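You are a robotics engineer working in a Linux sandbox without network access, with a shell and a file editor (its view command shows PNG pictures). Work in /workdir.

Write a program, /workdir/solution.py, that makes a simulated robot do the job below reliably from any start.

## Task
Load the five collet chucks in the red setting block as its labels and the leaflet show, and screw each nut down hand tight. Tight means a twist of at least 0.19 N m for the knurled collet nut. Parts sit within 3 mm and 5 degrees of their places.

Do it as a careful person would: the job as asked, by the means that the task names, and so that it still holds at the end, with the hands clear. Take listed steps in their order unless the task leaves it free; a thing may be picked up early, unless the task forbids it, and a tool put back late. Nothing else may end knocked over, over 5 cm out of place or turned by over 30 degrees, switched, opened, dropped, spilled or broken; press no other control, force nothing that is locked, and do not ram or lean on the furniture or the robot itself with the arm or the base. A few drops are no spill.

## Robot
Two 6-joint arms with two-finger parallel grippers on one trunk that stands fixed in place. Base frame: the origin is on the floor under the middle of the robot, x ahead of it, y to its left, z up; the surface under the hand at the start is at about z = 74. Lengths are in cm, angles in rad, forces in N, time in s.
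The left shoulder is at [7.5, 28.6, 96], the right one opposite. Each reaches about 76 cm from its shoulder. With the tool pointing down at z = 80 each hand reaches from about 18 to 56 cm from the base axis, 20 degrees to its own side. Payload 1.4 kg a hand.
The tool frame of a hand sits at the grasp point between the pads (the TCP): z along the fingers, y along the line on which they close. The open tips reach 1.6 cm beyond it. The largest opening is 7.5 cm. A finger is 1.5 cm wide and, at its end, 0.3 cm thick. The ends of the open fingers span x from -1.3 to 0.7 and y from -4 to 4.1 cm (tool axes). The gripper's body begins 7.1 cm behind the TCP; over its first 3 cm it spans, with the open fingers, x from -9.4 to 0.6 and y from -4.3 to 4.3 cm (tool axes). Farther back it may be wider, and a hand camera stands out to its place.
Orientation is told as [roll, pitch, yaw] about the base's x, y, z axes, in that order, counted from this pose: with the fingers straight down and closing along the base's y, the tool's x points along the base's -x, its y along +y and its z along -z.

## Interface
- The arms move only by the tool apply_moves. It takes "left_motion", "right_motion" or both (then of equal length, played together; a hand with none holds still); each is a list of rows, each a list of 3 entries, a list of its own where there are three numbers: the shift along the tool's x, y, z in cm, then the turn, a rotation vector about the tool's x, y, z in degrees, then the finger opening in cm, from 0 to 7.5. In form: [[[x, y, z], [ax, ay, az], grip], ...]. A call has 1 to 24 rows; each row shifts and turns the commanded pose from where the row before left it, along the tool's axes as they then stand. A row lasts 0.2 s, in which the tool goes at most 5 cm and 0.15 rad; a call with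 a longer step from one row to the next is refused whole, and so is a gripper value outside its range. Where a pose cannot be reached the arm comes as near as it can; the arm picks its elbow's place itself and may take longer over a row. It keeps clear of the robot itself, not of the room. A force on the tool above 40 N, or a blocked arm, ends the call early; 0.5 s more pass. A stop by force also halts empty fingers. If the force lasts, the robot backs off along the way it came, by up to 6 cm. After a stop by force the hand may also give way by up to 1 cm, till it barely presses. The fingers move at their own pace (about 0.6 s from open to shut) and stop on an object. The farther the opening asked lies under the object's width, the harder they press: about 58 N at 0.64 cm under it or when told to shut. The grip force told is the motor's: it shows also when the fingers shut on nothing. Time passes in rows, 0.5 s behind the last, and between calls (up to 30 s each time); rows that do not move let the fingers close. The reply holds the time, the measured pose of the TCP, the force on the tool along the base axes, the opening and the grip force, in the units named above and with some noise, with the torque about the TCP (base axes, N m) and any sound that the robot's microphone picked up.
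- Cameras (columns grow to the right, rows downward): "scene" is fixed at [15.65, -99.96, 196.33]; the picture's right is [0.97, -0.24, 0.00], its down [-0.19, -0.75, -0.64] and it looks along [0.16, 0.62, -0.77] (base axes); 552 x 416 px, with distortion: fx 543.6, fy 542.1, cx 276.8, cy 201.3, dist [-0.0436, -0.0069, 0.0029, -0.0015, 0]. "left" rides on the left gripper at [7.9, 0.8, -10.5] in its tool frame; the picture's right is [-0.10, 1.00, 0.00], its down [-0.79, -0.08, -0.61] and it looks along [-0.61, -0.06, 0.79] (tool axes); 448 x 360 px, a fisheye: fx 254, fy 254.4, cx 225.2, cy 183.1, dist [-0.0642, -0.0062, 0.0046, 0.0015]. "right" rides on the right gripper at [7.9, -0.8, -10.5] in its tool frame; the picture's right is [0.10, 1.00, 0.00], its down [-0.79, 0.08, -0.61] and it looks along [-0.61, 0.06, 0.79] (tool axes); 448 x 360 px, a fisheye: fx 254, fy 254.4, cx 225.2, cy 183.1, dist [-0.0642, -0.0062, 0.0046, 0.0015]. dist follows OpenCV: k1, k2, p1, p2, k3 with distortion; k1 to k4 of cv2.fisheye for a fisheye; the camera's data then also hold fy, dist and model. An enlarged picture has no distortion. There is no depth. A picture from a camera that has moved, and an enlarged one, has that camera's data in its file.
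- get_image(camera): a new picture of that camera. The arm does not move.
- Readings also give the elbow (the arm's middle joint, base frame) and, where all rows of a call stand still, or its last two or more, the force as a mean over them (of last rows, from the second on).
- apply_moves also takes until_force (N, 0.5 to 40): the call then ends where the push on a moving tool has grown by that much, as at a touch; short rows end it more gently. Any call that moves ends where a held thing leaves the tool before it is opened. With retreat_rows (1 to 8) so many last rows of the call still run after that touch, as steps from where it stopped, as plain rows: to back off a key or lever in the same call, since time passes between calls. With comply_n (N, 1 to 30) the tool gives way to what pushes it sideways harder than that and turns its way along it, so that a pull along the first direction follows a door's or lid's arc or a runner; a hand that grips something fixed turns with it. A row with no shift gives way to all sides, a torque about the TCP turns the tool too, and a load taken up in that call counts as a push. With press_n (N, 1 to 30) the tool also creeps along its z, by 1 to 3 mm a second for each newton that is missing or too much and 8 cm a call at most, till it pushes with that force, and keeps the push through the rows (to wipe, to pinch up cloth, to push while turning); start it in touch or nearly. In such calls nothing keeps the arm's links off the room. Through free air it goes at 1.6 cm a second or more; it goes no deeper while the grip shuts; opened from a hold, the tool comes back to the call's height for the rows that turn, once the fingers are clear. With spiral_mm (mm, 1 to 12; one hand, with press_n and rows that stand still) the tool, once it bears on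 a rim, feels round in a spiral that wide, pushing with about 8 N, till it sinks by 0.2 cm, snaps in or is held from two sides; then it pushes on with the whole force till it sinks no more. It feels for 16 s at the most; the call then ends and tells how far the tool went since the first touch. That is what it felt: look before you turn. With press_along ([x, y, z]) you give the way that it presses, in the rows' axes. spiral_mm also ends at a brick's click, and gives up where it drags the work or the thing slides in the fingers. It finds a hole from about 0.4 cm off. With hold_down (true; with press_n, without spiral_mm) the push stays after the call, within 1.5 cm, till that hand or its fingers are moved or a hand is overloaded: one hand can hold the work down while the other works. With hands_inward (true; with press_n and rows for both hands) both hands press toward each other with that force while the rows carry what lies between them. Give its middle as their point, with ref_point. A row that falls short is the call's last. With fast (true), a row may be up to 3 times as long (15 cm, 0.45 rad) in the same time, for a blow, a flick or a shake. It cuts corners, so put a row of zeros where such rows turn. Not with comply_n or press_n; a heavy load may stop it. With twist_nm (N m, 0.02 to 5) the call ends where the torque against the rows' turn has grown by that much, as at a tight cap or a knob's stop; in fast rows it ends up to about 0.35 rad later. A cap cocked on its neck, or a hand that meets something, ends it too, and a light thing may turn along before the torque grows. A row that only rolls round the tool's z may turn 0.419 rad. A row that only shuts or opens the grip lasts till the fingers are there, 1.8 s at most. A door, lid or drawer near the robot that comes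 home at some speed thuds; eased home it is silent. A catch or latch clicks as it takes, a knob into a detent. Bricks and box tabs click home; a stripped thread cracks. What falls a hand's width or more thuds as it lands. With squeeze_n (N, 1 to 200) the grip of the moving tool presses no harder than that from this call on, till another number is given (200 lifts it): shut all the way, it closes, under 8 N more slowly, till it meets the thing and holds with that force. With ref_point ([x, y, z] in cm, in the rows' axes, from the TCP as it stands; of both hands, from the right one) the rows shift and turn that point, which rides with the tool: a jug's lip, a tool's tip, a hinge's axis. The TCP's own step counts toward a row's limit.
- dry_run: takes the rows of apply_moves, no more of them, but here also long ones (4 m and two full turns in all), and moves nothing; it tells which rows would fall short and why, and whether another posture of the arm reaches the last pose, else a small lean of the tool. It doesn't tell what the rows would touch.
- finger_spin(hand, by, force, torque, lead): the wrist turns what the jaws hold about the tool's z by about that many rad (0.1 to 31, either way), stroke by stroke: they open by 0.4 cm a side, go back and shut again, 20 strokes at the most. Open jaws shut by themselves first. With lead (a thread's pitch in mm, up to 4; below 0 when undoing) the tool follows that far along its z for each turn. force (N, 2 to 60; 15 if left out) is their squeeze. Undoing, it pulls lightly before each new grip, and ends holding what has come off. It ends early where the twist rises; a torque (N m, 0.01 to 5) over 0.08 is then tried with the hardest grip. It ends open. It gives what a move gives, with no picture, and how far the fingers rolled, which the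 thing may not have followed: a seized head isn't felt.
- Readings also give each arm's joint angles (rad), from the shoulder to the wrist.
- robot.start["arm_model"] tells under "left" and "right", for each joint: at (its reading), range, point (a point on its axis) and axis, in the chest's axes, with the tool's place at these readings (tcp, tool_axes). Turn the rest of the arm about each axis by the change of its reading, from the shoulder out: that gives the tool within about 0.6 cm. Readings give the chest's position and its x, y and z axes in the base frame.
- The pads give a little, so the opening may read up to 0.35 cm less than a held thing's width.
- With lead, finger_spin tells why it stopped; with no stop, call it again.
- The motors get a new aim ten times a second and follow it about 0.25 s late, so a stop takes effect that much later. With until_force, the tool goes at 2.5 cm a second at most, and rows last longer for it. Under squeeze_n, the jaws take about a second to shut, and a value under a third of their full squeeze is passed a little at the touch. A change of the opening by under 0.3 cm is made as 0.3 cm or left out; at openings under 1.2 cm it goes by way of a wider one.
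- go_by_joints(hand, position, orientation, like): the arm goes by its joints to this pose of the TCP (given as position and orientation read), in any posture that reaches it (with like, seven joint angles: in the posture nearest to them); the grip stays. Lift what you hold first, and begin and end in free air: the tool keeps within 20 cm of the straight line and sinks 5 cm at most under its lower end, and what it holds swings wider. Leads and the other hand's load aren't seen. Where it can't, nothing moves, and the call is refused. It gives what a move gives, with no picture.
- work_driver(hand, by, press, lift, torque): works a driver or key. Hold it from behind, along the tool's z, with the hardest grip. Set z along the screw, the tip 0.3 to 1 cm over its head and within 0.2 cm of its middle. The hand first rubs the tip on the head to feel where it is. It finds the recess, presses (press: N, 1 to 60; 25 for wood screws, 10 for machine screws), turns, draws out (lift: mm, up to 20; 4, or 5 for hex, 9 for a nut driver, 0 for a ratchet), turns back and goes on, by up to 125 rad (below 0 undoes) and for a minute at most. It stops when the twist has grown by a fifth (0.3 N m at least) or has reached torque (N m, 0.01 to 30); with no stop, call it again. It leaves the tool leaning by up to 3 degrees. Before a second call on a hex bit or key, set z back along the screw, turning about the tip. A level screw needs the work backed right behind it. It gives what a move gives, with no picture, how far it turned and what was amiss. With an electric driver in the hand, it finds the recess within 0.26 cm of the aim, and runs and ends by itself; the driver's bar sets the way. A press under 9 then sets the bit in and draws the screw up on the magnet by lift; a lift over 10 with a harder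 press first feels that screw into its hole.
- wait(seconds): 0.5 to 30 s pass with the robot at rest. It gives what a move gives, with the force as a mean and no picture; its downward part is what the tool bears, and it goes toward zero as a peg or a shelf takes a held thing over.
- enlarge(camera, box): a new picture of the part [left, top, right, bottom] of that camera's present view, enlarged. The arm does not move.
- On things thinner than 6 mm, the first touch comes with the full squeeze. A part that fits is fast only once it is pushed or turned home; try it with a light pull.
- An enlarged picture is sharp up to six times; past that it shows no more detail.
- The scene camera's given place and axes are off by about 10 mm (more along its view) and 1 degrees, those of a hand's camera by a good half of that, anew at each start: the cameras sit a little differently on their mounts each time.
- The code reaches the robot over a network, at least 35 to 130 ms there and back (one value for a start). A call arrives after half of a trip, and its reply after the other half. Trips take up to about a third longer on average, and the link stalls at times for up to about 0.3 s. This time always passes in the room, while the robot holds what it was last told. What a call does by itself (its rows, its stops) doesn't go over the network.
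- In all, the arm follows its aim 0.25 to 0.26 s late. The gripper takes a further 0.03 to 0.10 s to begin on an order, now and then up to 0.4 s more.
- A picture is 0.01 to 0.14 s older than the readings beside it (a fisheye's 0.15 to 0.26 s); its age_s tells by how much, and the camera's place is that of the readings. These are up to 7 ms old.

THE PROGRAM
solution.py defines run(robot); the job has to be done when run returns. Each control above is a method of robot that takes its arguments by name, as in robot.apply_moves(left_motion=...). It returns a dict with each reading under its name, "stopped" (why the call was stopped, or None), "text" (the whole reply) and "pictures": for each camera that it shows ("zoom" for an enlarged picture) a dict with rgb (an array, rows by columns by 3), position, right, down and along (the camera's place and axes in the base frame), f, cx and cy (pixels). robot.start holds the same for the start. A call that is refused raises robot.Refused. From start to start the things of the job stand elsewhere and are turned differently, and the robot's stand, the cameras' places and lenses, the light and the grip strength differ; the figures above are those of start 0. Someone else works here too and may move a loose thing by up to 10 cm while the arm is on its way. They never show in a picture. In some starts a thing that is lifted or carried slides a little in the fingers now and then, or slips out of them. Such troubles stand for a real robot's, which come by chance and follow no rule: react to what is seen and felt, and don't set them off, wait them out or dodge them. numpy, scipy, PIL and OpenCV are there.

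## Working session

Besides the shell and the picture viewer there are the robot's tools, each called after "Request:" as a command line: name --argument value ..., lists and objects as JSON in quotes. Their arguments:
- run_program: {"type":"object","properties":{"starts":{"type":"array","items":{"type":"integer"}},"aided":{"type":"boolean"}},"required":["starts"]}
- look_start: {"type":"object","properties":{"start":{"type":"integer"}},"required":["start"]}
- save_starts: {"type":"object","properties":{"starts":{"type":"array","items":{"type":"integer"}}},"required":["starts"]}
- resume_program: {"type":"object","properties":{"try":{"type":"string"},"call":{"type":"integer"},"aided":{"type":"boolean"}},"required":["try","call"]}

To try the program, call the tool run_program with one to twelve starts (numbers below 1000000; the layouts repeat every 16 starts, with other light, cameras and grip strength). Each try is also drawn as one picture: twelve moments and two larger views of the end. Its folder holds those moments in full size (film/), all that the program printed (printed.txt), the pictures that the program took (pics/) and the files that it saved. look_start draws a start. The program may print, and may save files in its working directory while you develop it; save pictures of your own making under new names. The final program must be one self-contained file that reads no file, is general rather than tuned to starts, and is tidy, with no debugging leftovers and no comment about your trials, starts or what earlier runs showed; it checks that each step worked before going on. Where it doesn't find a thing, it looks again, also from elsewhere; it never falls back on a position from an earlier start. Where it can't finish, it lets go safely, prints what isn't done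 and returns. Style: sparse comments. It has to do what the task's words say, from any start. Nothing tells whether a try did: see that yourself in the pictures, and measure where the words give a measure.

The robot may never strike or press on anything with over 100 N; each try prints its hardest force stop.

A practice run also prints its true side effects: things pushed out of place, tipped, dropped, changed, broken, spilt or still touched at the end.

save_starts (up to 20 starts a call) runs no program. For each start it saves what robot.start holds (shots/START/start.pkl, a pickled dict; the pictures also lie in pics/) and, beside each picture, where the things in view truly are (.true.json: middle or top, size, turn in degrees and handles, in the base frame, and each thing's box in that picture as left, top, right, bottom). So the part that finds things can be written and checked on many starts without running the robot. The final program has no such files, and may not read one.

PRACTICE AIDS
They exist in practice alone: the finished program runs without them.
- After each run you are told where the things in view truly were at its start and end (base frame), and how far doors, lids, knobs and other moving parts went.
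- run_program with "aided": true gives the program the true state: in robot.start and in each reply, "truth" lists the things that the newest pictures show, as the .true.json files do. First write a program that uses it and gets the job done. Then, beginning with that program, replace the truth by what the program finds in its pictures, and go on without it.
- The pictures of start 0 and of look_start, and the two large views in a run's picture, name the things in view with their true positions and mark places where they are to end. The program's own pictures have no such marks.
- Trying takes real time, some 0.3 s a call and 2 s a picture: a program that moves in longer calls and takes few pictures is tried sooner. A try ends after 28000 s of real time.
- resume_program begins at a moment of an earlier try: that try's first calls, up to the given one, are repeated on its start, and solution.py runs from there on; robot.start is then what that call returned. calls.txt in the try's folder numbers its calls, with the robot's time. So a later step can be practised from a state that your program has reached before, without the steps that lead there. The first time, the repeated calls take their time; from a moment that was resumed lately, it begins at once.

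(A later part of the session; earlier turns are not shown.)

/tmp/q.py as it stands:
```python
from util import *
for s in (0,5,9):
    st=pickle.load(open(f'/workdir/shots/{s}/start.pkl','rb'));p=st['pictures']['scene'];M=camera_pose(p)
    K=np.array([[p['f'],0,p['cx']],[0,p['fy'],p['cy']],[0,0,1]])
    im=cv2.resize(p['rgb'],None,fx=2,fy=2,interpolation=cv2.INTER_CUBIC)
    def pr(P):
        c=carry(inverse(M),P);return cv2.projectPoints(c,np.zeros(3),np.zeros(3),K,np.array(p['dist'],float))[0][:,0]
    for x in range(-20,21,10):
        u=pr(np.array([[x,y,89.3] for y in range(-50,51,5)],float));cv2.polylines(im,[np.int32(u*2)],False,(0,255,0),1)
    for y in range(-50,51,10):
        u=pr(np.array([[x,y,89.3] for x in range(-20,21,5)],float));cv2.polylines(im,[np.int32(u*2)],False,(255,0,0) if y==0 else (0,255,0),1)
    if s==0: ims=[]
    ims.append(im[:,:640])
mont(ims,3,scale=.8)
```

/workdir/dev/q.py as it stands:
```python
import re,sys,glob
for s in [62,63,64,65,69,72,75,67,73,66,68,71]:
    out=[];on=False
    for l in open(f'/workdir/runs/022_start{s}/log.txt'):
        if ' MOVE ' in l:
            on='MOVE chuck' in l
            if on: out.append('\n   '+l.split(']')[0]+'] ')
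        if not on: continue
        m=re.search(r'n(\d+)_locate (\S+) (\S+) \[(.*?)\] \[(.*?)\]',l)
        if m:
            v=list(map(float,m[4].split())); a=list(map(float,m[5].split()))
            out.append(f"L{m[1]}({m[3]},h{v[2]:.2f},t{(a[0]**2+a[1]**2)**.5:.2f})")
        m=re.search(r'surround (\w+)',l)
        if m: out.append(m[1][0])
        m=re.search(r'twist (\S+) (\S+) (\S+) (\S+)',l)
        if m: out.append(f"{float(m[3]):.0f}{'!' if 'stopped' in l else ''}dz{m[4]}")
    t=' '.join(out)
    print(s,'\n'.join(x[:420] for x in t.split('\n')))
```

```bash
cd /workdir; grep -hE "twist 2\.|twist 3\.[0-9]+ -1[0-9][0-9]" runs/022_start6{3,6,8}/log.txt | grep stopped | awk '$7<-30 || 1' | cut -c1-130 | grep -vE " -[0-9]\.[0-9]+ -0| -1[0-4]\.[0-9]+ -0" | head -30; grep -nE "MOVE|TROUBLE|call " runs/022_start63/log.txt | head -24 | cut -c1-200; cat dev/calls.py
```

```text
[83 t138 r298 c28] twist 2.58 -108.00 -54.33 -0.35 [ 0.2 -1.3  1.9] [-0.11 -0.08  0.02] stopped in row 24 (left hand): the arm was
[398 t569 r982 c39] twist 2.65 -120.00 -27.05 -0.93 [0.2 0.7 1.6] [0.02 0.04 0.09] stopped in row 14 (right hand): the torque grew
[447 t651 r1134 c42] twist 2.58 -132.00 -100.89 -0.92 [3.3 0.9 0.6] [ 0.01  0.05 -0.02] stopped in row 21 (right hand): the torque
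[118 t192 r392 c30] twist 2.60 -120.00 -41.42 -0.99 [-1.9 -0.7  0.1] [ 0.06  0.01 -0.05] stopped in row 20 (right hand): the torqu
[218 t364 r649 c34] twist 2.60 -108.00 -72.80 -1.08 [ 0.5 -0.2  1.4] [-0.01 -0.1   0.02] stopped in row 9 (left hand): the torque 
[254 t461 r813 c54] twist 2.59 -108.00 -54.95 -0.45 [ 0.2 -0.1  1.7] [-0.08  0.   -0.01] stopped in row 24 (left hand): the arm wa
[405 t704 r1225 c68] twist 2.59 -132.00 -43.11 -0.35 [-0.6 -0.2  0. ] [-0.07 -0.06  0.01] stopped in row 21 (left hand): the torqu
[676 t1144 r2044 c88] twist 2.59 -120.00 -41.24 -0.91 [ 0.2 -0.1  0.7] [0.03 0.04 0.03] stopped in row 19 (right hand): the torque
3:[37 t38 r157 c26] MOVE chuck@[35.2 45.3 76. ] left 1.64 to 9 [57.09  0.11 74.75] 8.44 60.00
20:  call 83 apply_moves {'twist_nm': 0.35} -> stopped in row 24 (left hand): the arm was blocked; the commanded pose is now the measured one
22:[83 t138 r298 c28] TROUBLE stopped in row 24 (left hand): the arm was blocked; the commanded pose is now the measured one
26:  call 100 apply_moves {'twist_nm': 0.35} -> stopped in row 24 (left hand): the arm was blocked; the commanded pose is now the measured one
28:[100 t165 r342 c28] TROUBLE stopped in row 24 (left hand): the arm was blocked; the commanded pose is now the measured one
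35:  call 136 apply_moves {'twist_nm': 0.35} -> stopped in row 24 (left hand): the arm was blocked; the commanded pose is now the measured one
37:[136 t232 r455 c29] TROUBLE stopped in row 24 (left hand): the arm was blocked; the commanded pose is now the measured one
41:  call 152 apply_moves {'twist_nm': 0.35} -> stopped in row 8 (right hand): the torque grew by the amount asked; the commanded pose is now the measured one
45:[158 t263 r502 c31] MOVE chuck@[58.6 27.1 75.8] left 1.99 to 6 [57.07 12.91 74.75] 8.44 60.00
62:  call 198 apply_moves {'twist_nm': 0.35} -> stopped in row 11 (left hand): the torque grew by the amount asked; the commanded pose is now the measured one
66:  call 214 apply_moves {'twist_nm': 0.35} -> stopped in row 7 (left hand): the torque grew by the amount asked; the commanded pose is now the measured one
70:  call 231 apply_moves {'twist_nm': 0.35} -> stopped in row 5 (left hand): the torque grew by the amount asked; the commanded pose is now the measured one
74:  call 247 apply_moves {'twist_nm': 0.35} -> stopped in row 6 (left hand): the torque grew by the amount asked; the commanded pose is now the measured one
78:  call 262 apply_moves {'twist_nm': 0.35} -> stopped in row 7 (left hand): the torque grew by the amount asked; the commanded pose is now the measured one
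82:  call 279 apply_moves {'twist_nm': 0.35} -> stopped in row 6 (left hand): the torque grew by the amount asked; the commanded pose is now the measured one
86:  call 297 apply_moves {'twist_nm': 0.35} -> stopped in row 6 (left hand): the torque grew by the amount asked; the commanded pose is now the measured one
88:[301 t445 r780 c35] TROUBLE the chuck does not drop over the keys
92:  call 312 apply_moves {'twist_nm': 0.35} -> stopped in row 6 (left hand): the torque grew by the amount asked; the commanded pose is now the measured one
96:  call 329 apply_moves {'twist_nm': 0.35} -> stopped in row 5 (left hand): the torque grew by the amount asked; the commanded pose is now the measured one
100:  call 346 apply_moves {'twist_nm': 0.35} -> stopped in row 6 (left hand): the torque grew by the amount asked; the commanded pose is now the measured one
104:[352 t504 r872 c37] MOVE chuck@[38.7 -0.5 76.1] left 2.04 to 10 [57.11 -6.29 74.75] 8.15 80.00
124:  call 398 apply_moves {'twist_nm': 0.35} -> stopped in row 14 (right hand): the torque grew by the amount asked; the commanded pose is now the measured one
128:[404 t574 r993 c40] MOVE chuck@[50.4 11.5 76.1] right 2.24 to 12 [ 57.12 -12.69  74.75] 11.08 40.00
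145:  call 447 apply_moves {'twist_nm': 0.35} -> stopped in row 21 (right hand): the torque grew by the amount asked; the commanded pose is now the measured one
from util import *
import sys
M=moves(sys.argv[1])
for n,name,kw,r in (M if isinstance(M,list) else M.values()):
    if int(sys.argv[2])<=n<=int(sys.argv[3]):
        h=[h for h in('left','right') if h+'_motion' in kw]
        print(n,name,h,len(kw[h[0]+'_motion']) if h else '',{k:v for k,v in kw.items() if 'motion' not in k})
        for a in h: print('    ',np.array(r[a+'_position']),np.degrees(r[a+'_orientation']).round(),'F',np.array(r[a+'_ft_force']),'T',np.array(r[a+'_torque']),'w',r[a+'_width'],r[a+'_grasp_force'],np.array(r[a+'_joint angles']),(r['stopped'] or '')[:50])
```

```bash
cd /workdir/dev; cat src/45_plan.py src/44_route.py
```

```text
# ---------------------------------------------------------------- choosing grips

STEP = np.radians(12)
SPINS = frame(about(Z, np.arange(30) * STEP))
PADS = ((-0.35, 0.2, 0.0), (-0.1, 0.85, 0.25), (0.0, 1.15, 0.9))
LEAST = {False: 0.1, True: -0.25}
SPARE, BACK, HIGH_HOVER, AWKWARD = 1.2, 5.0, 2.2, 3.5
CHUCK_WEIGHT, CHUCK_CENTRE = 4.6, 7.7


@dataclass(eq=False)
class Seat:
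    """Where a part goes, what holds it there, and the heights above that where it enters and where it is let go."""
    place: np.ndarray
    holder: Thing = None
    mouth: float = 0.0
    drop: float = 0.0

    def pose(self, height=0.0):
        return shifted(self.place, height * Z)


@dataclass(eq=False)
class Move:
    cost: float
    arm: Arm
    part: Thing
    seat: Seat
    grip: np.ndarray
    width: float
    height: float


def grip_places(kind, shape):
    """Heights at which a part may be gripped, each with its width there and a cost."""
    if kind == "chuck":
        return [(10.7, 2.72, 0), (11.6, 2.76, 0.6), (8.1, 4.55, 0.8), (5.6, 2.85, 1.5)]
    heights = {"collet": (2.6, 1.8, 3.1), "nut": (1.25, 1.55, 1.8)}.get(kind) or (min(5.6, shape.length - 1.9), shape.length - 1.2)
    return [(height, 2 * shape.radius, cost) for height, cost in zip(heights, (0, 0.4, 1.2))]


def grips_at(shape, places, lean, pad, spin=0.0, slant=0.0):
    """Tool poses in a part's frame, widths, costs and heights. Pad runs from 0 (a deep grip) to 2 (by the very tips)."""
    height, width, cost = np.transpose(places)
    x, z, more = (np.interp(pad, range(len(PADS)), column) for column in np.transpose(PADS))
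    rot = about(Z, spin) @ about(X, slant) @ about(Y, -lean) @ DOWN
    poses = frame(rot, np.outer(height, Z)) @ frame(pos=-np.outer(x, X) - np.outer(z, Z))
    width = width * np.cos(slant) + 2.2 * abs(np.sin(slant))
    balls = hand_balls(width + 0.5)
    free = shape.distance(carry(poses, balls[..., :3])) - balls[..., 3] + 0.05 * np.clip(1.45 - balls[..., 2], 0, 7)
    return poses, width, np.where(free.min(1) > 0.1, cost + more + 12 * np.square(slant), 2 * NEVER), height


@functools.cache
def grip_table(kind, shape):
    """The plain ways to grip a part."""
    rows = itertools.product(grip_places(kind, shape), np.radians(np.arange(-170, 171, 10)), range(len(PADS)))
    table = grips_at(shape, *map(np.array, zip(*rows)))
    return tuple(column[table[2] < 1.6] for column in table)


def swing_costs(kind, pose, heights):
    """A lying chuck may swing in fingers that do not hold it near its centre."""
    return 1.4 * (kind == "chuck" and pose[2, 2] < 0.5) * (abs(heights - CHUCK_CENTRE) > 1)


def backed(tool, by):
    return shifted(tool, by * unit(0.6 * Z - tool[..., :3, 2]))


def tool_costs(arm, tools, widths, lift, things, least, slack=0.0):
    """How awkward it is to close the hand in these poses and lift, or the reverse. Within slack, misses are graded."""
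    out = np.full(len(tools), 2 * NEVER)
    at = np.nonzero((tools[:, 2, 2] < 0.2) & (abs(tools[:, 2, 1]) < 0.45))[0]
    tool, free = tools[at], np.ones(len(at))
    stages = [(tool, SPARE), (backed(tool, BACK), SPARE), (shifted(tool, lift * Z), 0), (backed(tool, 2), SPARE), (shifted(tool, lift / 2 * Z), 0)]
    joints, rooms = arm.inverse(np.array([pose for pose, _ in stages]))
    room = rooms.min(0)
    for q, (_, spare) in zip(joints, stages):
        alive = np.nonzero((room > 0.02 - slack / 10) & (free > least - slack))[0]
        for some in np.array_split(alive, len(alive) // 500 + 1):
            points, radii = arm_balls(arm, q[some], hand_balls(widths[at[some]] + spare))
            over_bench = (points[..., 2] - radii).min(1) - BENCH - 0.12
            free[some] = np.minimum(free[some], clearance(points, radii, things, 1.0, BENCH - 0.6))
            free[some] = np.minimum(free[some], np.where(over_bench < 0, least + over_bench, 1))
    miss = np.maximum(10 * (0.02 - room), 0) + np.maximum(least - free, 0)
    cost = 0.5 * np.arccos(np.clip(-tool[:, 2, 2], -1, 1)) ** 2 + 8 * tool[:, 2, 1] ** 2 + 3 * (1 - free) ** 2 + 40 * np.maximum(0.25 - room, 0) ** 2
    out[at] = np.where(miss > 0, NEVER + miss, cost)
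    return out


def grip_costs(arm, pose, table, lift, things, tight=False):
    """The costs of each grip of a table at each spin, for a part in this pose."""
    tools = (pose @ SPINS @ table[0][:, None]).reshape(-1, 4, 4)
    return tool_costs(arm, tools, np.repeat(table[1], len(SPINS)), lift, things, LEAST[tight]).reshape(-1, len(SPINS))


def tight_grips(arm, part, lift, things):
    """The best grips on a part in a tight spot that a random search finds; small parts may be gripped aslant."""
    places, most = np.array(grip_places(part.kind, part.shape)), 0.33 * (part.kind in ("collet", "nut"))
    low, high = np.array([-2.97, 0, -4, -most]), np.array([2.97, 2, 4, most])
    which, values = RNG.integers(len(places), size=8000), RNG.uniform(low, high, (8000, 4))
    for spread, keep in ((0.04, 60), (0.02, 40), (0.01, 24), (0.005, 16), (0, 12)):
        chunks = [grips_at(part.shape, places[which[i:i + 1000]], *values[i:i + 1000].T) for i in range(0, len(which), 1000)]
        table = [np.concatenate(column) for column in zip(*chunks)]
        costs, fits = table[2] + swing_costs(part.kind, part.pose, table[3]), table[2] < NEVER
        costs[fits] += tool_costs(arm, part.pose @ table[0][fits], table[1][fits], lift, things, LEAST[True], 1.5)
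        costs = np.where(costs > NEVER, costs - 0.9 * table[2] * fits, costs)
        best = np.argsort(costs)[:keep]
        steps = RNG.normal(0, spread, (20, keep, 4)) * [1, 4, 1, 3] * (high - low)
        steps[0] = 0
        which, values = np.tile(which[best], 20), np.clip(values[best] + steps, low, high).reshape(-1, 4)
    return tuple(column[best] for column in table)


def lift_for(part, things):
    """How far a part has to rise to come free of what it stands in or on."""
    if not part.upright:
        return 2.0
    heights = np.arange(0, 10, 0.25)
    line = part.foot + np.outer(heights, Z)
    held = np.any([thing.distance(line) < min(part.shape.radius, 1.0) + 0.06 for thing in things], axis=0)
    return max(2.0, heights[held].max(initial=0) + 1.1)


class Planner:
    """Weighs ways to move parts among things that stand still. Whim varies the choice after a failure."""

    def __init__(self, arms, things, bench, whim=0.0):
        self.arms, self.things, self.bench, self.whim, self.known = arms, things + [TRUNK], bench, whim, {}

    def others(self, part):
        return [thing for thing in self.things if thing is not part]

    def table(self, arm, part, tight):
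        if tight and (arm, part) not in self.known:
            self.known[arm, part] = tight_grips(arm, part, lift_for(part, self.others(part)), self.others(part))
        return self.known[arm, part] if tight else grip_table(part.kind, part.shape)

    def costs(self, arm, part, pose, lift, tight=False):
        key = arm, part if tight else part.shape, pose.tobytes(), lift
            costs = grip_costs(arm, pose, self.table(arm, part, tight), lift, self.others(part), tight)
            self.known[key] = costs + self.whim * (RNG.random((len(costs), 1)) + RNG.random(len(SPINS)) + RNG.random())

    def takes(self, arm, part, tight=False, pose=None):
        pose, lift = (part.pose, lift_for(part, self.others(part))) if pose is None else (pose, 2.0)
        _, _, costs, heights = self.table(arm, part, tight)
        return self.costs(arm, part, pose, lift, tight) + (costs + swing_costs(part.kind, pose, heights))[:, None]

    def least_take(self, part, tight=False):
        return min(self.takes(arm, part, tight).min() for arm in self.arms)

    def move(self, part, seat, tight=False, pose=None):
        """The least awkward way to bring a part straight to a seat."""
        moves, lift = [], seat.mouth - seat.drop + HIGH_HOVER if seat.holder else 2.0
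        for arm in self.arms:
            grips, widths, _, heights = self.table(arm, part, tight)
            take = self.takes(arm, part, tight, pose)
            total = take.min(1)
            if total.min() < NEVER:
                total = total + self.costs(arm, part, seat.pose(seat.drop), lift, tight).min(1)
            best = total.argmin()
            moves.append(Move(total[best], arm, part, seat, SPINS[take[best].argmin()] @ grips[best], widths[best], heights[best]))
        return min(moves, key=lambda move: move.cost)

    def rests(self, part, count):
        """Free places on the bench where a part could be put down."""
        others, seats = self.others(part), []
        for _ in range(400):
            spot = np.r_[RNG.uniform(24, 54), RNG.normal(0.7 * part.middle[1], 16), BENCH]
            flat = part.kind in ("chuck", "cutter") or (part.axis[2] < 0.5 and len(seats) % 2)
            yaw = RNG.normal(np.pi, 1.0)
            pose = lying(part.shape, spot + part.shape.radius * Z, yaw) if flat else frame(pos=spot)
            balls = part_balls(part, pose)
            if beyond(self.bench, spot) < (-7 if flat else -4) and clearance(balls[:, :3], balls[:, 3], others, 3.0, 0) > 2.0:
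                seats.append(Seat(pose))
                if len(seats) == count:
                    break
        return seats

    def relay(self, part, seats, tight=False):
        """The best move to a place on the bench from which a part can go on to one of these seats."""
        best = None
        for tried, rest in enumerate(self.rests(part, 36) if self.least_take(part, tight) < NEVER else ()):
            move = self.move(part, rest, tight)
            if move.cost < NEVER:
                move.cost += min(20, *(self.move(part, seat, pose=rest.place).cost for seat in seats))
                best = move if best is None or move.cost < best.cost else best
            if best and best.cost < self.least_take(part, tight) + 1.2 + 0.2 * tried:
                break
        return best

    def turn(self, part, angle):
        """The best grip for turning a seated part by up to this angle; gives the move and the angle of one stroke."""
        grips, widths, grip_cost, heights = grip_table(part.kind, part.shape)
        options, sign = [], int(np.sign(angle))
        for arm in self.arms:
            worst = costs = self.costs(arm, part, part.pose, 0.3) + grip_cost[:, None]
            for steps in range(1, int(np.ceil(abs(angle) / STEP)) + 1):
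                worst = np.maximum(worst, np.roll(costs, -sign * steps, 1))
                grip, spin = np.unravel_index(worst.argmin(), worst.shape)
                stroke = min(steps * STEP, abs(angle))
                move = Move(worst[grip, spin] + 2 * abs(angle) / stroke, arm, part, None, SPINS[spin] @ grips[grip], widths[grip], heights[grip])
                options.append((move, sign * stroke))
        return min(options, key=lambda option: option[0].cost)


# ---------------------------------------------------------------- free ways and good views

RNG = np.random.default_rng(0)
NEVER = 99.0


def row_lengths(a, b):
    cosine = (np.einsum("...ij,...ij", a[..., :3, :3], b[..., :3, :3]) - 1) / 2
    return np.maximum(norm(a[..., :3, 3] - b[..., :3, 3]) / 4.6, np.arccos(np.clip(cosine, -1, 1)) / 0.138)


def route(arm, goal, balls, things, margin=2.5):
    """Joint angles on a free way to the goal, and a safe speed at each; None if there is no such way."""
    ends = np.array([arm.true_joints(), goal])
    tools = arm.forward(ends)
    steps = [(3, 0), (6, 0), (10, 0), (16, 0), (0, 4), (4, 4), (8, 6), (14, 8), (6, 12)]
    rise = np.array([0, -1, 0.2, 0.6, 0, 0])
    mixed = ends[0] + np.clip(RNG.random((70, 1)) + RNG.normal(0, 0.25, (70, 6)), 0, 1) * (ends[1] - ends[0])
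    mixed[30:, 1:4] += RNG.random((40, 1)) ** 0.5 * ([-0.6, 1.7, 1.0] - mixed[30:, 1:4])
    straight = shifted(blend(*tools, 5)[:-1], np.multiply.outer([0, 5, 11], Z)[:, None])
    nearby = shifted(tools, RNG.normal([0, 0, 4], 4, (10, 2, 3)))
    nodes = np.vstack([arm.inverse(shifted(tools, up * Z - back * tools[:, :3, 2]))[0] for up, back in steps]
                      + [arm.inverse(poses.reshape(-1, 4, 4))[0] for poses in (straight, nearby)]
                      + [ends + by * rise for by in (0.15, 0.3, 0.5, 0.8)]
                      + [mixed + 0.7 * RNG.random((70, 1)) * rise + RNG.normal(0, 0.2, (70, 6))])
    nodes = np.vstack([ends, nodes[arm.room(nodes) > 0.02]])
    at_ends, least_room = clearance(*arm_balls(arm, ends, balls), things, margin), min(arm.room(ends).min(), 0) - 0.01

    def spare(q):
        away = 4 * row_lengths(arm.forward(q)[:, None], tools)
        free = clearance(*arm_balls(arm, q, balls), things, 4.0)
        return free - np.minimum((at_ends - 0.2 + 0.2 * away).min(1), margin), free

    nodes = nodes[spare(nodes)[0] >= 0]
    thirds = arm.forward(nodes[:, None] + np.linspace(0, 1, 4)[:, None, None, None] * (nodes - nodes[:, None]))
    length = row_lengths(thirds[:-1], thirds[1:]).sum(0)
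    cost, known = length + 1.5, {}
    for _ in range(250):
        far, before = dijkstra(cost, indices=0, return_predecessors=True)
        if far[1] > 900:
            return None
        path = [1]
        while path[0]:
            path.insert(0, before[path[0]])
        for i, j in zip(path, path[1:]):
            if (i, j) not in known:
                q = np.linspace(nodes[i], nodes[j], int(4 * length[i, j]) + 3)[1:]
                over, free = spare(q)
                if over.min() < 0 or arm.room(q).min() < least_room:
                    cost[i, j] = cost[j, i] = 1000
                    break
                known[i, j] = q, free
        else:
            q, free = (np.concatenate(column) for column in zip(*(known[edge] for edge in zip(path, path[1:]))))
            return q, np.clip(0.15 + ndimage.minimum_filter1d(free, 5) / 5, 0.3, 0.95)
    return None


def vantage(arm, spots, things, blockers, unlike=(), steep=0.6, far=20.0):
    """Sets of joint angles from which an arm's camera sees these spots well, and from another side than some given eyes."""
    target, count = np.mean(spots, axis=0), 2500
    ways = unit(RNG.normal(size=(count, 3)))
    ways[:, 2] = abs(ways[:, 2])
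    seen = unit(np.c_[RNG.uniform(-0.3, 0.3, count), RNG.uniform(-0.55, -0.25, count), np.ones(count)])
    own, world = across(seen), across(-ways) @ turn(ways * RNG.uniform(-np.pi, np.pi, (count, 1)))
    rot = np.swapaxes(np.concatenate([world, -ways[:, None]], 1), 1, 2) @ np.concatenate([own, seen[:, None]], 1)
    q = arm.inverse(frame(rot, target + ways * RNG.uniform(far * 0.85, far + 22, (count, 1))) @ inverse(arm.mount))[0]
    q = np.vstack([arm.true_joints(), q[arm.room(q) > 0.1]])
    tools = arm.forward(q)
    eyes = tools @ arm.mount
    sight = eyes[:, :3, 3] - target
    cost = ((norm(sight) - far) / 14) ** 2 + 2 * (np.arcsin(unit(sight)[:, 2]) - steep) ** 2 + 0.2 * norm(q - q[0])
    for eye in unlike:
        cost += 2.5 * (unit(sight) @ unit(eye - target)) ** 4
    x, y, z = carry(inverse(eyes[0]), [target])[0]
    cost[0] += -0.5 if abs(x) < 0.55 * z and -0.65 * z < y < -0.15 * z else NEVER
    order = np.argsort(cost)
    order = order[clearance(*arm_balls(arm, q[order], hand_balls(arm.width)), things, 2.1) > 2.0]
    rated = []
    for i in order[:40]:
        if len(rated) < 3 or cost[i] < sorted(rated)[2][0]:
            rated.append((cost[i] + 6 * hidden(np.asarray(spots), eyes[i, :3, 3], blockers + finger_things(tools[i], arm.width)).mean(), i))
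    return [q[i] for total, i in sorted(rated)[:4] if total < NEVER / 2]
```

```bash
cd /workdir; sed -i 's/for s in \[62.*\]:/for s in range(34,46):/; s/022_start/020_start/' dev/q.py; python3 dev/q.py | grep -v "^   \[[^L]*$" | cut -c1-260
```

```text
34 
   [53 t93 r243 c34]  L009(0.80,h0.68,t0.00) r 71dz-0.05 L012(0.79,h0.79,t0.00) r 45!dz0.01 L015(0.78,h0.72,t0.02) r -27!dz-0.77 L018(0.83,h0.07,t0.01) 
   [126 t215 r417 c38]  L025(0.74,h-0.16,t0.01) 
   [154 t259 r498 c39]  L032(0.76,h0.71,t0.01) l 89dz-0.07 L035(0.69,h0.87,t0.01) l 88dz-0.85 L038(0.76,h0.03,t0.03) 
   [217 t370 r666 c43]  L045(0.66,h0.66,t0.00) l 45dz-0.84 L048(0.81,h-0.03,t0.01) 
   [278 t467 r835 c46]  L057(0.74,h-0.17,t0.02)
35 
   [43 t74 r212 c30]  L008(0.66,h0.68,t0.01) l 83dz-0.07 L011(0.70,h0.68,t0.00) r 84dz-0.15 L014(0.69,h0.63,t0.01) l -46dz-0.05 L017(0.72,h0.63,t0.01) l 58dz-0.07 L020(0.73,h0.69,t0.00) l -71dz-0.04 L023(0.70,h0.68,t0.00) r -119dz-0.01 L026(0.55,h0.71,t0.01) l
   [229 t409 r690 c39]  L045(0.57,h0.79,t0.02) r 77dz-0.92 L048(0.73,h-0.12,t0.00) 
   [273 t479 r818 c42]  L055(0.77,h0.75,t0.01) l -16dz0.00 L058(0.72,h0.84,t0.01) l -83dz-0.06 L061(0.75,h0.87,t0.00) l -35dz-0.07 L064(0.56,h1.14,t0.02) l 82dz-0.84 L067(0.80,h-0.02,t0.00) 
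   [383 t667 r1180 c52]  L078(0.69,h0.76,t0.02) r 44dz-0.80 L081(0.84,h0.06,t0.01) 
   [464 t791 r1378 c60]  L093(0.62,h-0.08,t0.01)
36 
   [37 t38 r182 c28]  L011(0.61,h0.70,t0.01) l 26dz-0.09 L014(0.78,h-0.13,t0.01) 
   [93 t158 r349 c33]  L021(0.59,h0.90,t0.00) r 72dz-0.05 L024(0.71,h0.65,t0.01) r 89dz-0.06 L027(0.73,h0.66,t0.00) r 99dz-0.08 L030(0.75,h0.68,t0.00) r 90dz-0.04 L033(0.73,h0.66,t0.01) r 127dz-0.88 L036(0.77,h-0.03,t0.01) 
   [224 t393 r718 c43]  L045(0.71,h0.67,t0.00) l 78dz-0.77 L048(0.65,h-0.18,t0.01) 
   [289 t491 r911 c49]  L057(0.62,h-0.08,t0.01) 
   [339 t576 r1095 c55]  L066(0.61,h0.65,t0.01) r -25dz-0.03 L069(0.60,h0.76,t0.02) l 93dz-0.10 L072(0.53,h0.87,t0.03) r -6!dz-0.81 L075(0.64,h-0.01,t0.01)
37 
   [99 t173 r376 c37]  L016(0.75,h-0.18,t0.01) 
   [127 t220 r464 c41]  L023(0.66,h0.70,t0.00) r 70dz-0.05 L026(0.73,h0.76,t0.01) r 29dz-0.09 L029(0.77,h0.75,t0.00) r -38dz0.00 L032(0.68,h1.02,t0.00) r 116dz-0.04 L035(0.75,h0.77,t0.01) r -115dz-0.89 L038(0.68,h-0.03,t0.03) 
   [244 t435 r782 c49]  L047(0.67,h0.70,t0.02) l 94dz-0.83 L050(0.80,h-0.05,t0.01) 
   [305 t539 r978 c53]  L059(0.75,h0.69,t0.01) l -22!dz-0.83 L062(0.77,h-0.05,t0.01) 
   [371 t657 r1190 c60]  L074(0.81,h-0.12,t0.01)
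38 
   [53 t91 r242 c33]  L008(0.82,h-0.15,t0.01) 
   [82 t132 r314 c35]  L015(0.86,h-0.19,t0.01) 
   [114 t187 r398 c40]  L024(0.80,h0.63,t0.00) r 18!dz-0.83 L027(0.86,h0.04,t0.02) 
   [183 t299 r581 c46]  L036(0.65,h0.62,t0.01) l -29dz-0.00 L039(0.72,h0.75,t0.03) l 75dz-0.02 L042(0.64,h0.70,t0.02) l -42dz-0.13 L045(0.70,h0.72,t0.01) l 57dz-0.06 L048(0.68,h0.72,t0.01) l -72dz-0.02 L051(0.65,h0.71,t0.02) l 91dz-0.09 L054(0.68,h0.74,t0.01) 
   [332 t537 r983 c54]  L067(0.65,h0.65,t0.00) l -39dz-0.01 L070(0.75,h0.74,t0.02) l -60!dz-0.80 L073(0.82,h-0.18,t0.01)
39 
   [43 t76 r244 c30]  L008(0.65,h-0.08,t0.02) 
   [93 t163 r376 c39]  L017(0.66,h0.71,t0.01) r 92dz-0.11 L020(0.78,h0.73,t0.01) r -94dz-0.12 L023(0.51,h0.94,t0.02) r 102dz-0.11 L026(0.73,h0.72,t0.00) r -52dz-0.11 L029(0.73,h0.74,t0.00) r 62dz-0.05 L032(0.75,h0.74,t0.00) r 120dz-0.12 L035(0.74,h0.74,t0.00) 
   [294 t526 r939 c52]  L056(0.70,h0.64,t0.01) r 72dz-0.05 L059(0.67,h0.67,t0.05) r -18!dz-0.69 L062(0.77,h-0.01,t0.01) 
   [369 t651 r1178 c56]  L071(0.62,h0.68,t0.00) l 60!dz-0.81 L074(0.68,h0.11,t0.01) 
   [430 t753 r1338 c60]  L087(0.56,h-0.01,t0.01)
40 
41 
   [55 t92 r242 c31]  L009(0.68,h0.71,t0.01) r 47dz-0.80 L012(0.64,h-0.16,t0.01) 
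   [95 t153 r340 c35]  L019(0.79,h0.70,t0.01) l 86dz-0.84 L022(0.85,h-0.07,t0.01) 
   [161 t270 r534 c39]  L037(0.75,h-0.14,t0.00) 
   [227 t366 r709 c46]  L050(0.67,h0.66,t0.01) r 48dz-0.82 L053(0.67,h-0.26,t0.01) 
   [306 t493 r969 c57]  L062(0.66,h0.70,t0.01) r 54!dz-0.88 L065(0.78,h0.34,t0.01)
42 
   [55 t91 r237 c29]  L010(0.75,h-0.14,t0.01) 
   [88 t134 r316 c31]  L019(0.72,h0.78,t0.04) l -46dz-0.10 L022(0.71,h0.67,t0.02) l 41dz-0.04 L025(0.73,h0.70,t0.00) l -47dz-0.03 L028(0.71,h0.61,t0.00) l 61dz-0.12 L031(0.74,h0.73,t0.03) l -61dz-0.04 L034(0.69,h0.68,t0.03) l 86dz-0.11 L037(0.71,h0.68,t0.00) l
   [296 t487 r845 c43]  L060(0.68,h0.67,t0.01) l -22dz-0.04 L063(0.73,h0.70,t0.03) l -46dz-0.69 L066(0.79,h0.11,t0.01) 
   [376 t607 r1072 c48]  L075(0.70,h0.75,t0.01) r -77dz-0.79 L078(0.60,h0.17,t0.03) 
   [439 t706 r1250 c54]  L093(0.59,h0.67,t0.00) l 32dz-0.78 L096(0.64,h-0.07,t0.01)
43 
   [81 t132 r320 c32]  L013(0.74,h-0.09,t0.00) 
   [109 t171 r384 c34]  L020(0.73,h0.65,t0.00) r -14dz-0.08 L023(0.70,h0.59,t0.06) r -64dz-0.04 L026(0.75,h0.72,t0.01) r 19!dz-0.79 L029(0.82,h-0.04,t0.01) 
   [240 t380 r712 c48]  L038(0.78,h0.63,t0.01) l -24dz-0.01 L041(0.75,h0.64,t0.01) l 72dz-0.01 L044(0.71,h0.68,t0.02) l 99dz-0.91 L047(0.56,h-0.10,t0.01) 
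44 
   [37 t42 r219 c29]  L009(0.72,h0.80,t0.00) l 84dz-0.06 L012(0.54,h0.84,t0.01) l 61!dz-0.87 L015(0.78,h-0.14,t0.01) 
   [102 t180 r404 c33]  L022(0.54,h0.38,t0.01) l -43dz-0.06 L025(0.76,h0.71,t0.01) l -79dz-0.08 L028(0.76,h0.70,t0.01) l 38!dz-0.84 L031(0.84,h0.08,t0.01) 
   [178 t303 r590 c37]  L040(0.54,h0.76,t0.03) r 47dz-0.90 L043(0.59,h-0.05,t0.01) 
   [223 t371 r708 c43]  L050(0.68,h0.69,t0.00) r 45dz-0.12 L053(0.59,h-0.09,t0.01) 
   [285 t481 r901 c48]  L064(0.61,h0.06,t0.01)
45 
   [54 t92 r242 c35]  L008(0.62,h0.70,t0.02) l 89dz-0.08 L011(0.69,h0.67,t0.02) l 74dz-0.79 L014(0.74,h-0.15,t0.02) 
   [115 t190 r388 c39]  L021(0.67,h0.67,t0.01) r 50dz-0.05 L024(0.72,h-0.17,t0.00) 
   [156 t256 r488 c42]  L031(0.76,h-0.08,t0.01) 
   [183 t290 r549 c44]  L038(0.78,h-0.03,t0.02) 
   [210 t331 r624 c45]  L049(0.77,h0.65,t0.01) l -33dz-0.87 L052(0.80,h0.03,t0.02)
```

```bash
cd /workdir/dev; cat src/35_fit.py; python3 - <<'E'
import cv2,glob,numpy as np
ims=[cv2.imread(glob.glob(f'/workdir/runs/{r}/n{n:03d}_*.jpg')[0]) for r,n in [('022_start63',46),('022_start68',53),('022_start68',85),('022_start62',50)]]
cv2.imwrite('/tmp/a.png',np.vstack([np.hstack(ims[:2]),np.hstack(ims[2:])]))
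E
```

```text
# ---------------------------------------------------------------- fitting shapes to pictures

def leeway(shift, tilt=0.0, spin=0.0, axes=np.eye(3)):
    """Columns of likely shifts and turns: one standard deviation along and about each of these axes."""
    turns = np.r_[np.broadcast_to(tilt, 2), spin]
    return np.kron(np.eye(2), axes) * np.r_[np.broadcast_to(shift, 3), turns]


def moved(pose, step, centre):
    return shifted(swung(pose, turn(step[3:]), centre), step[:3])


def toned(view, step):
    shrink = max(step, 1.0)
    image = np.float32(255 * (np.arange(256) / 255) ** 0.6)[view.rgb]
    return cv2.GaussianBlur(image, (0, 0), 0.45 * shrink + 0.25)


class Probes:
    """A thing's edge points in one picture, and how they move with its pose."""

    def __init__(self, thing, view, centre, blockers, count):
        self.view, self.scale = view, view.f / max((centre - view.eye) @ view.pose[:3, 2], 5)
        extent = min(4 * thing.shape.hull[3:].sum(), 900 / self.scale)
        points, ways = thing.edges(view.eye, max(2.5 * extent / count, 2.5 / self.scale))
        keep = view.inside(view.project(points), 4) & ((points - view.eye) @ view.pose[:3, 2] > 3)
        keep[keep] = ~hidden(points[keep], view.eye, [b for b in blockers + view.fingers if b is not thing])
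        self.points, self.uv = points[keep], view.project(points[keep])
        self.along = unit(view.project(self.points + 0.01 * ways[keep]) - self.uv)
        self.normal = self.along[:, ::-1] * [-1, 1]
        rate = np.stack([view.project(self.points + 0.01 * a) - self.uv for a in np.eye(3)], -1) / 0.01
        self.rate = np.concatenate([rate, -rate @ skew(self.points - centre)], -1)

    def strength(self, steps, blur):
        """Mean contrast across the edges, for each of many changes of the pose."""
        image = toned(self.view, blur * self.scale)
        gx, gy = (cv2.Sobel(image, -1, *d) * max(blur * self.scale, 1.5) / 4 for d in ((1, 0), (0, 1)))
        ones = np.ones(3, np.float32)
        tensor = np.dstack([(gx * gx) @ ones, (gx * gy) @ ones, (gy * gy) @ ones])
        xx, xy, yy = np.moveaxis(sample(tensor, self.uv + np.moveaxis(self.rate @ steps.T, -1, 0)), -1, 0)
        nx, ny = np.float32(self.normal.T)
        square = np.maximum(nx * nx * xx + 2 * nx * ny * xy + ny * ny * yy, 0)
        contrast = np.maximum(np.sqrt(square) - 1.5 * np.sqrt(abs(xx + yy - square)), 0)
        return (contrast / (contrast + 14)).sum(1)

    def peaks(self, reach):
        """Offsets (pixels) and weights of the edges found across each point."""
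        step = max(reach * self.scale / 12, 0.7)
        half = max(int(reach * self.scale / step), 3) + 2
        grid = (np.arange(-half, half + 1)[:, None, None] * self.normal[:, None, None]
                + np.array([-1.4, 0, 1.4])[:, None] * self.along[:, None, None])
        colour = sample(toned(self.view, step), self.uv[:, None, None] + step * grid).mean(2)
        slope = norm(colour[:, 2:] - colour[:, :-2])
        before, here, after = slope[:, :-2], slope[:, 1:-1], slope[:, 2:]
        offsets = np.arange(2 - half, half - 1) + np.clip(0.5 * (after - before) / (2 * here - before - after + 1e-6), -1, 1)
        sharp = np.maximum(here - 0.6 * ndimage.uniform_filter1d(slope, 9)[:, 1:-1] - 0.6, 0)
        weights = ((here > before) & (here >= after)) * sharp / (sharp + 5)
        best = np.argsort(-weights, axis=1)[:, :4]
        return step * np.take_along_axis(offsets, best, 1), np.take_along_axis(weights, best, 1), step


def fit(thing, views, free, reach=0.5, slack=0.0, blockers=(), centre=None, count=220):
    """Moves a thing, as far as free allows, until its edges meet those in the pictures.

    With slack, each camera may shift by about that much too. Gives the share of the edges that were met.
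    """
    blockers, free = list(blockers), free[:, norm(free.T) > 0]
    local = carry(inverse(thing.pose), [thing.middle if centre is None else centre])[0]
    k = free.shape[1]
    state, met = np.zeros(k + 2 * len(views)), 0.0

    def shift(step):
        state[:] += step
        thing.pose = moved(thing.pose, free @ step[:k], thing.point(*local))
        for view, by in zip(views, step[k:].reshape(-1, 2)):
            view.pose = shifted(view.pose, -slack * view.pose[:3, :2] @ by)

    def probes():
        return [Probes(thing, view, thing.point(*local), blockers, count) for view in views]

    if reach > 0.35 and k:
        seen = [p for p in probes() if len(p.uv)]
        tries = np.random.default_rng(0).normal(size=(700, k))
        best = np.zeros(k)
        for wide, blur in ((1.0, reach / 5), (0.3, reach / 9)):
            options = best + wide * np.vstack([np.zeros(k), tries[:int(700 * wide)]])
            score = sum(p.strength(options @ free.T, blur) for p in seen) / (sum(len(p.uv) for p in seen) + 1)
            best = options[np.argmax(score - 0.004 * (options ** 2).sum(1))]
        shift(np.r_[best, np.zeros(2 * len(views))])
    for near in [r for r in (0.45, 0.22) if r < 1.5 * reach] + [0.1]:
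        rows, found, weights, fine = [], [], [], []
        for i, p in enumerate(probes()):
            if len(p.uv):
                offsets, strong, step = p.peaks(near)
                row = np.zeros((len(p.uv), len(state)))
                row[:, :k] = np.einsum("ni,nij->nj", p.normal, p.rate) @ free / p.scale
                row[:, k + 2 * i:k + 2 * i + 2] = p.normal * slack
                rows.append(row), found.append(offsets / p.scale), weights.append(strong)
                fine.append(np.full((len(row), 1), max(0.8 * step / p.scale, 0.018)))
        if not rows:
            return 0.0
        rows, found, weights, fine = map(np.vstack, (rows, found, weights, fine))
        step = np.zeros(len(state))
        for wide in near * np.geomspace(0.5, 0.08, 9):
            sigma = np.maximum(wide, fine)
            likely = weights * np.exp(-0.5 * ((found - (rows @ step)[:, None]) / sigma) ** 2)
            share = likely / (likely.sum(1, keepdims=True) + 0.12) / (3 * sigma ** 2)
            step = np.linalg.solve((rows * share.sum(1)[:, None]).T @ rows + np.eye(len(state)),
                                   rows.T @ (share * found).sum(1) - state)
        met = np.minimum(likely.max(1) / 0.35, 1).sum() / max(len(rows), 25)
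        shift(step)
    return float(met)
```

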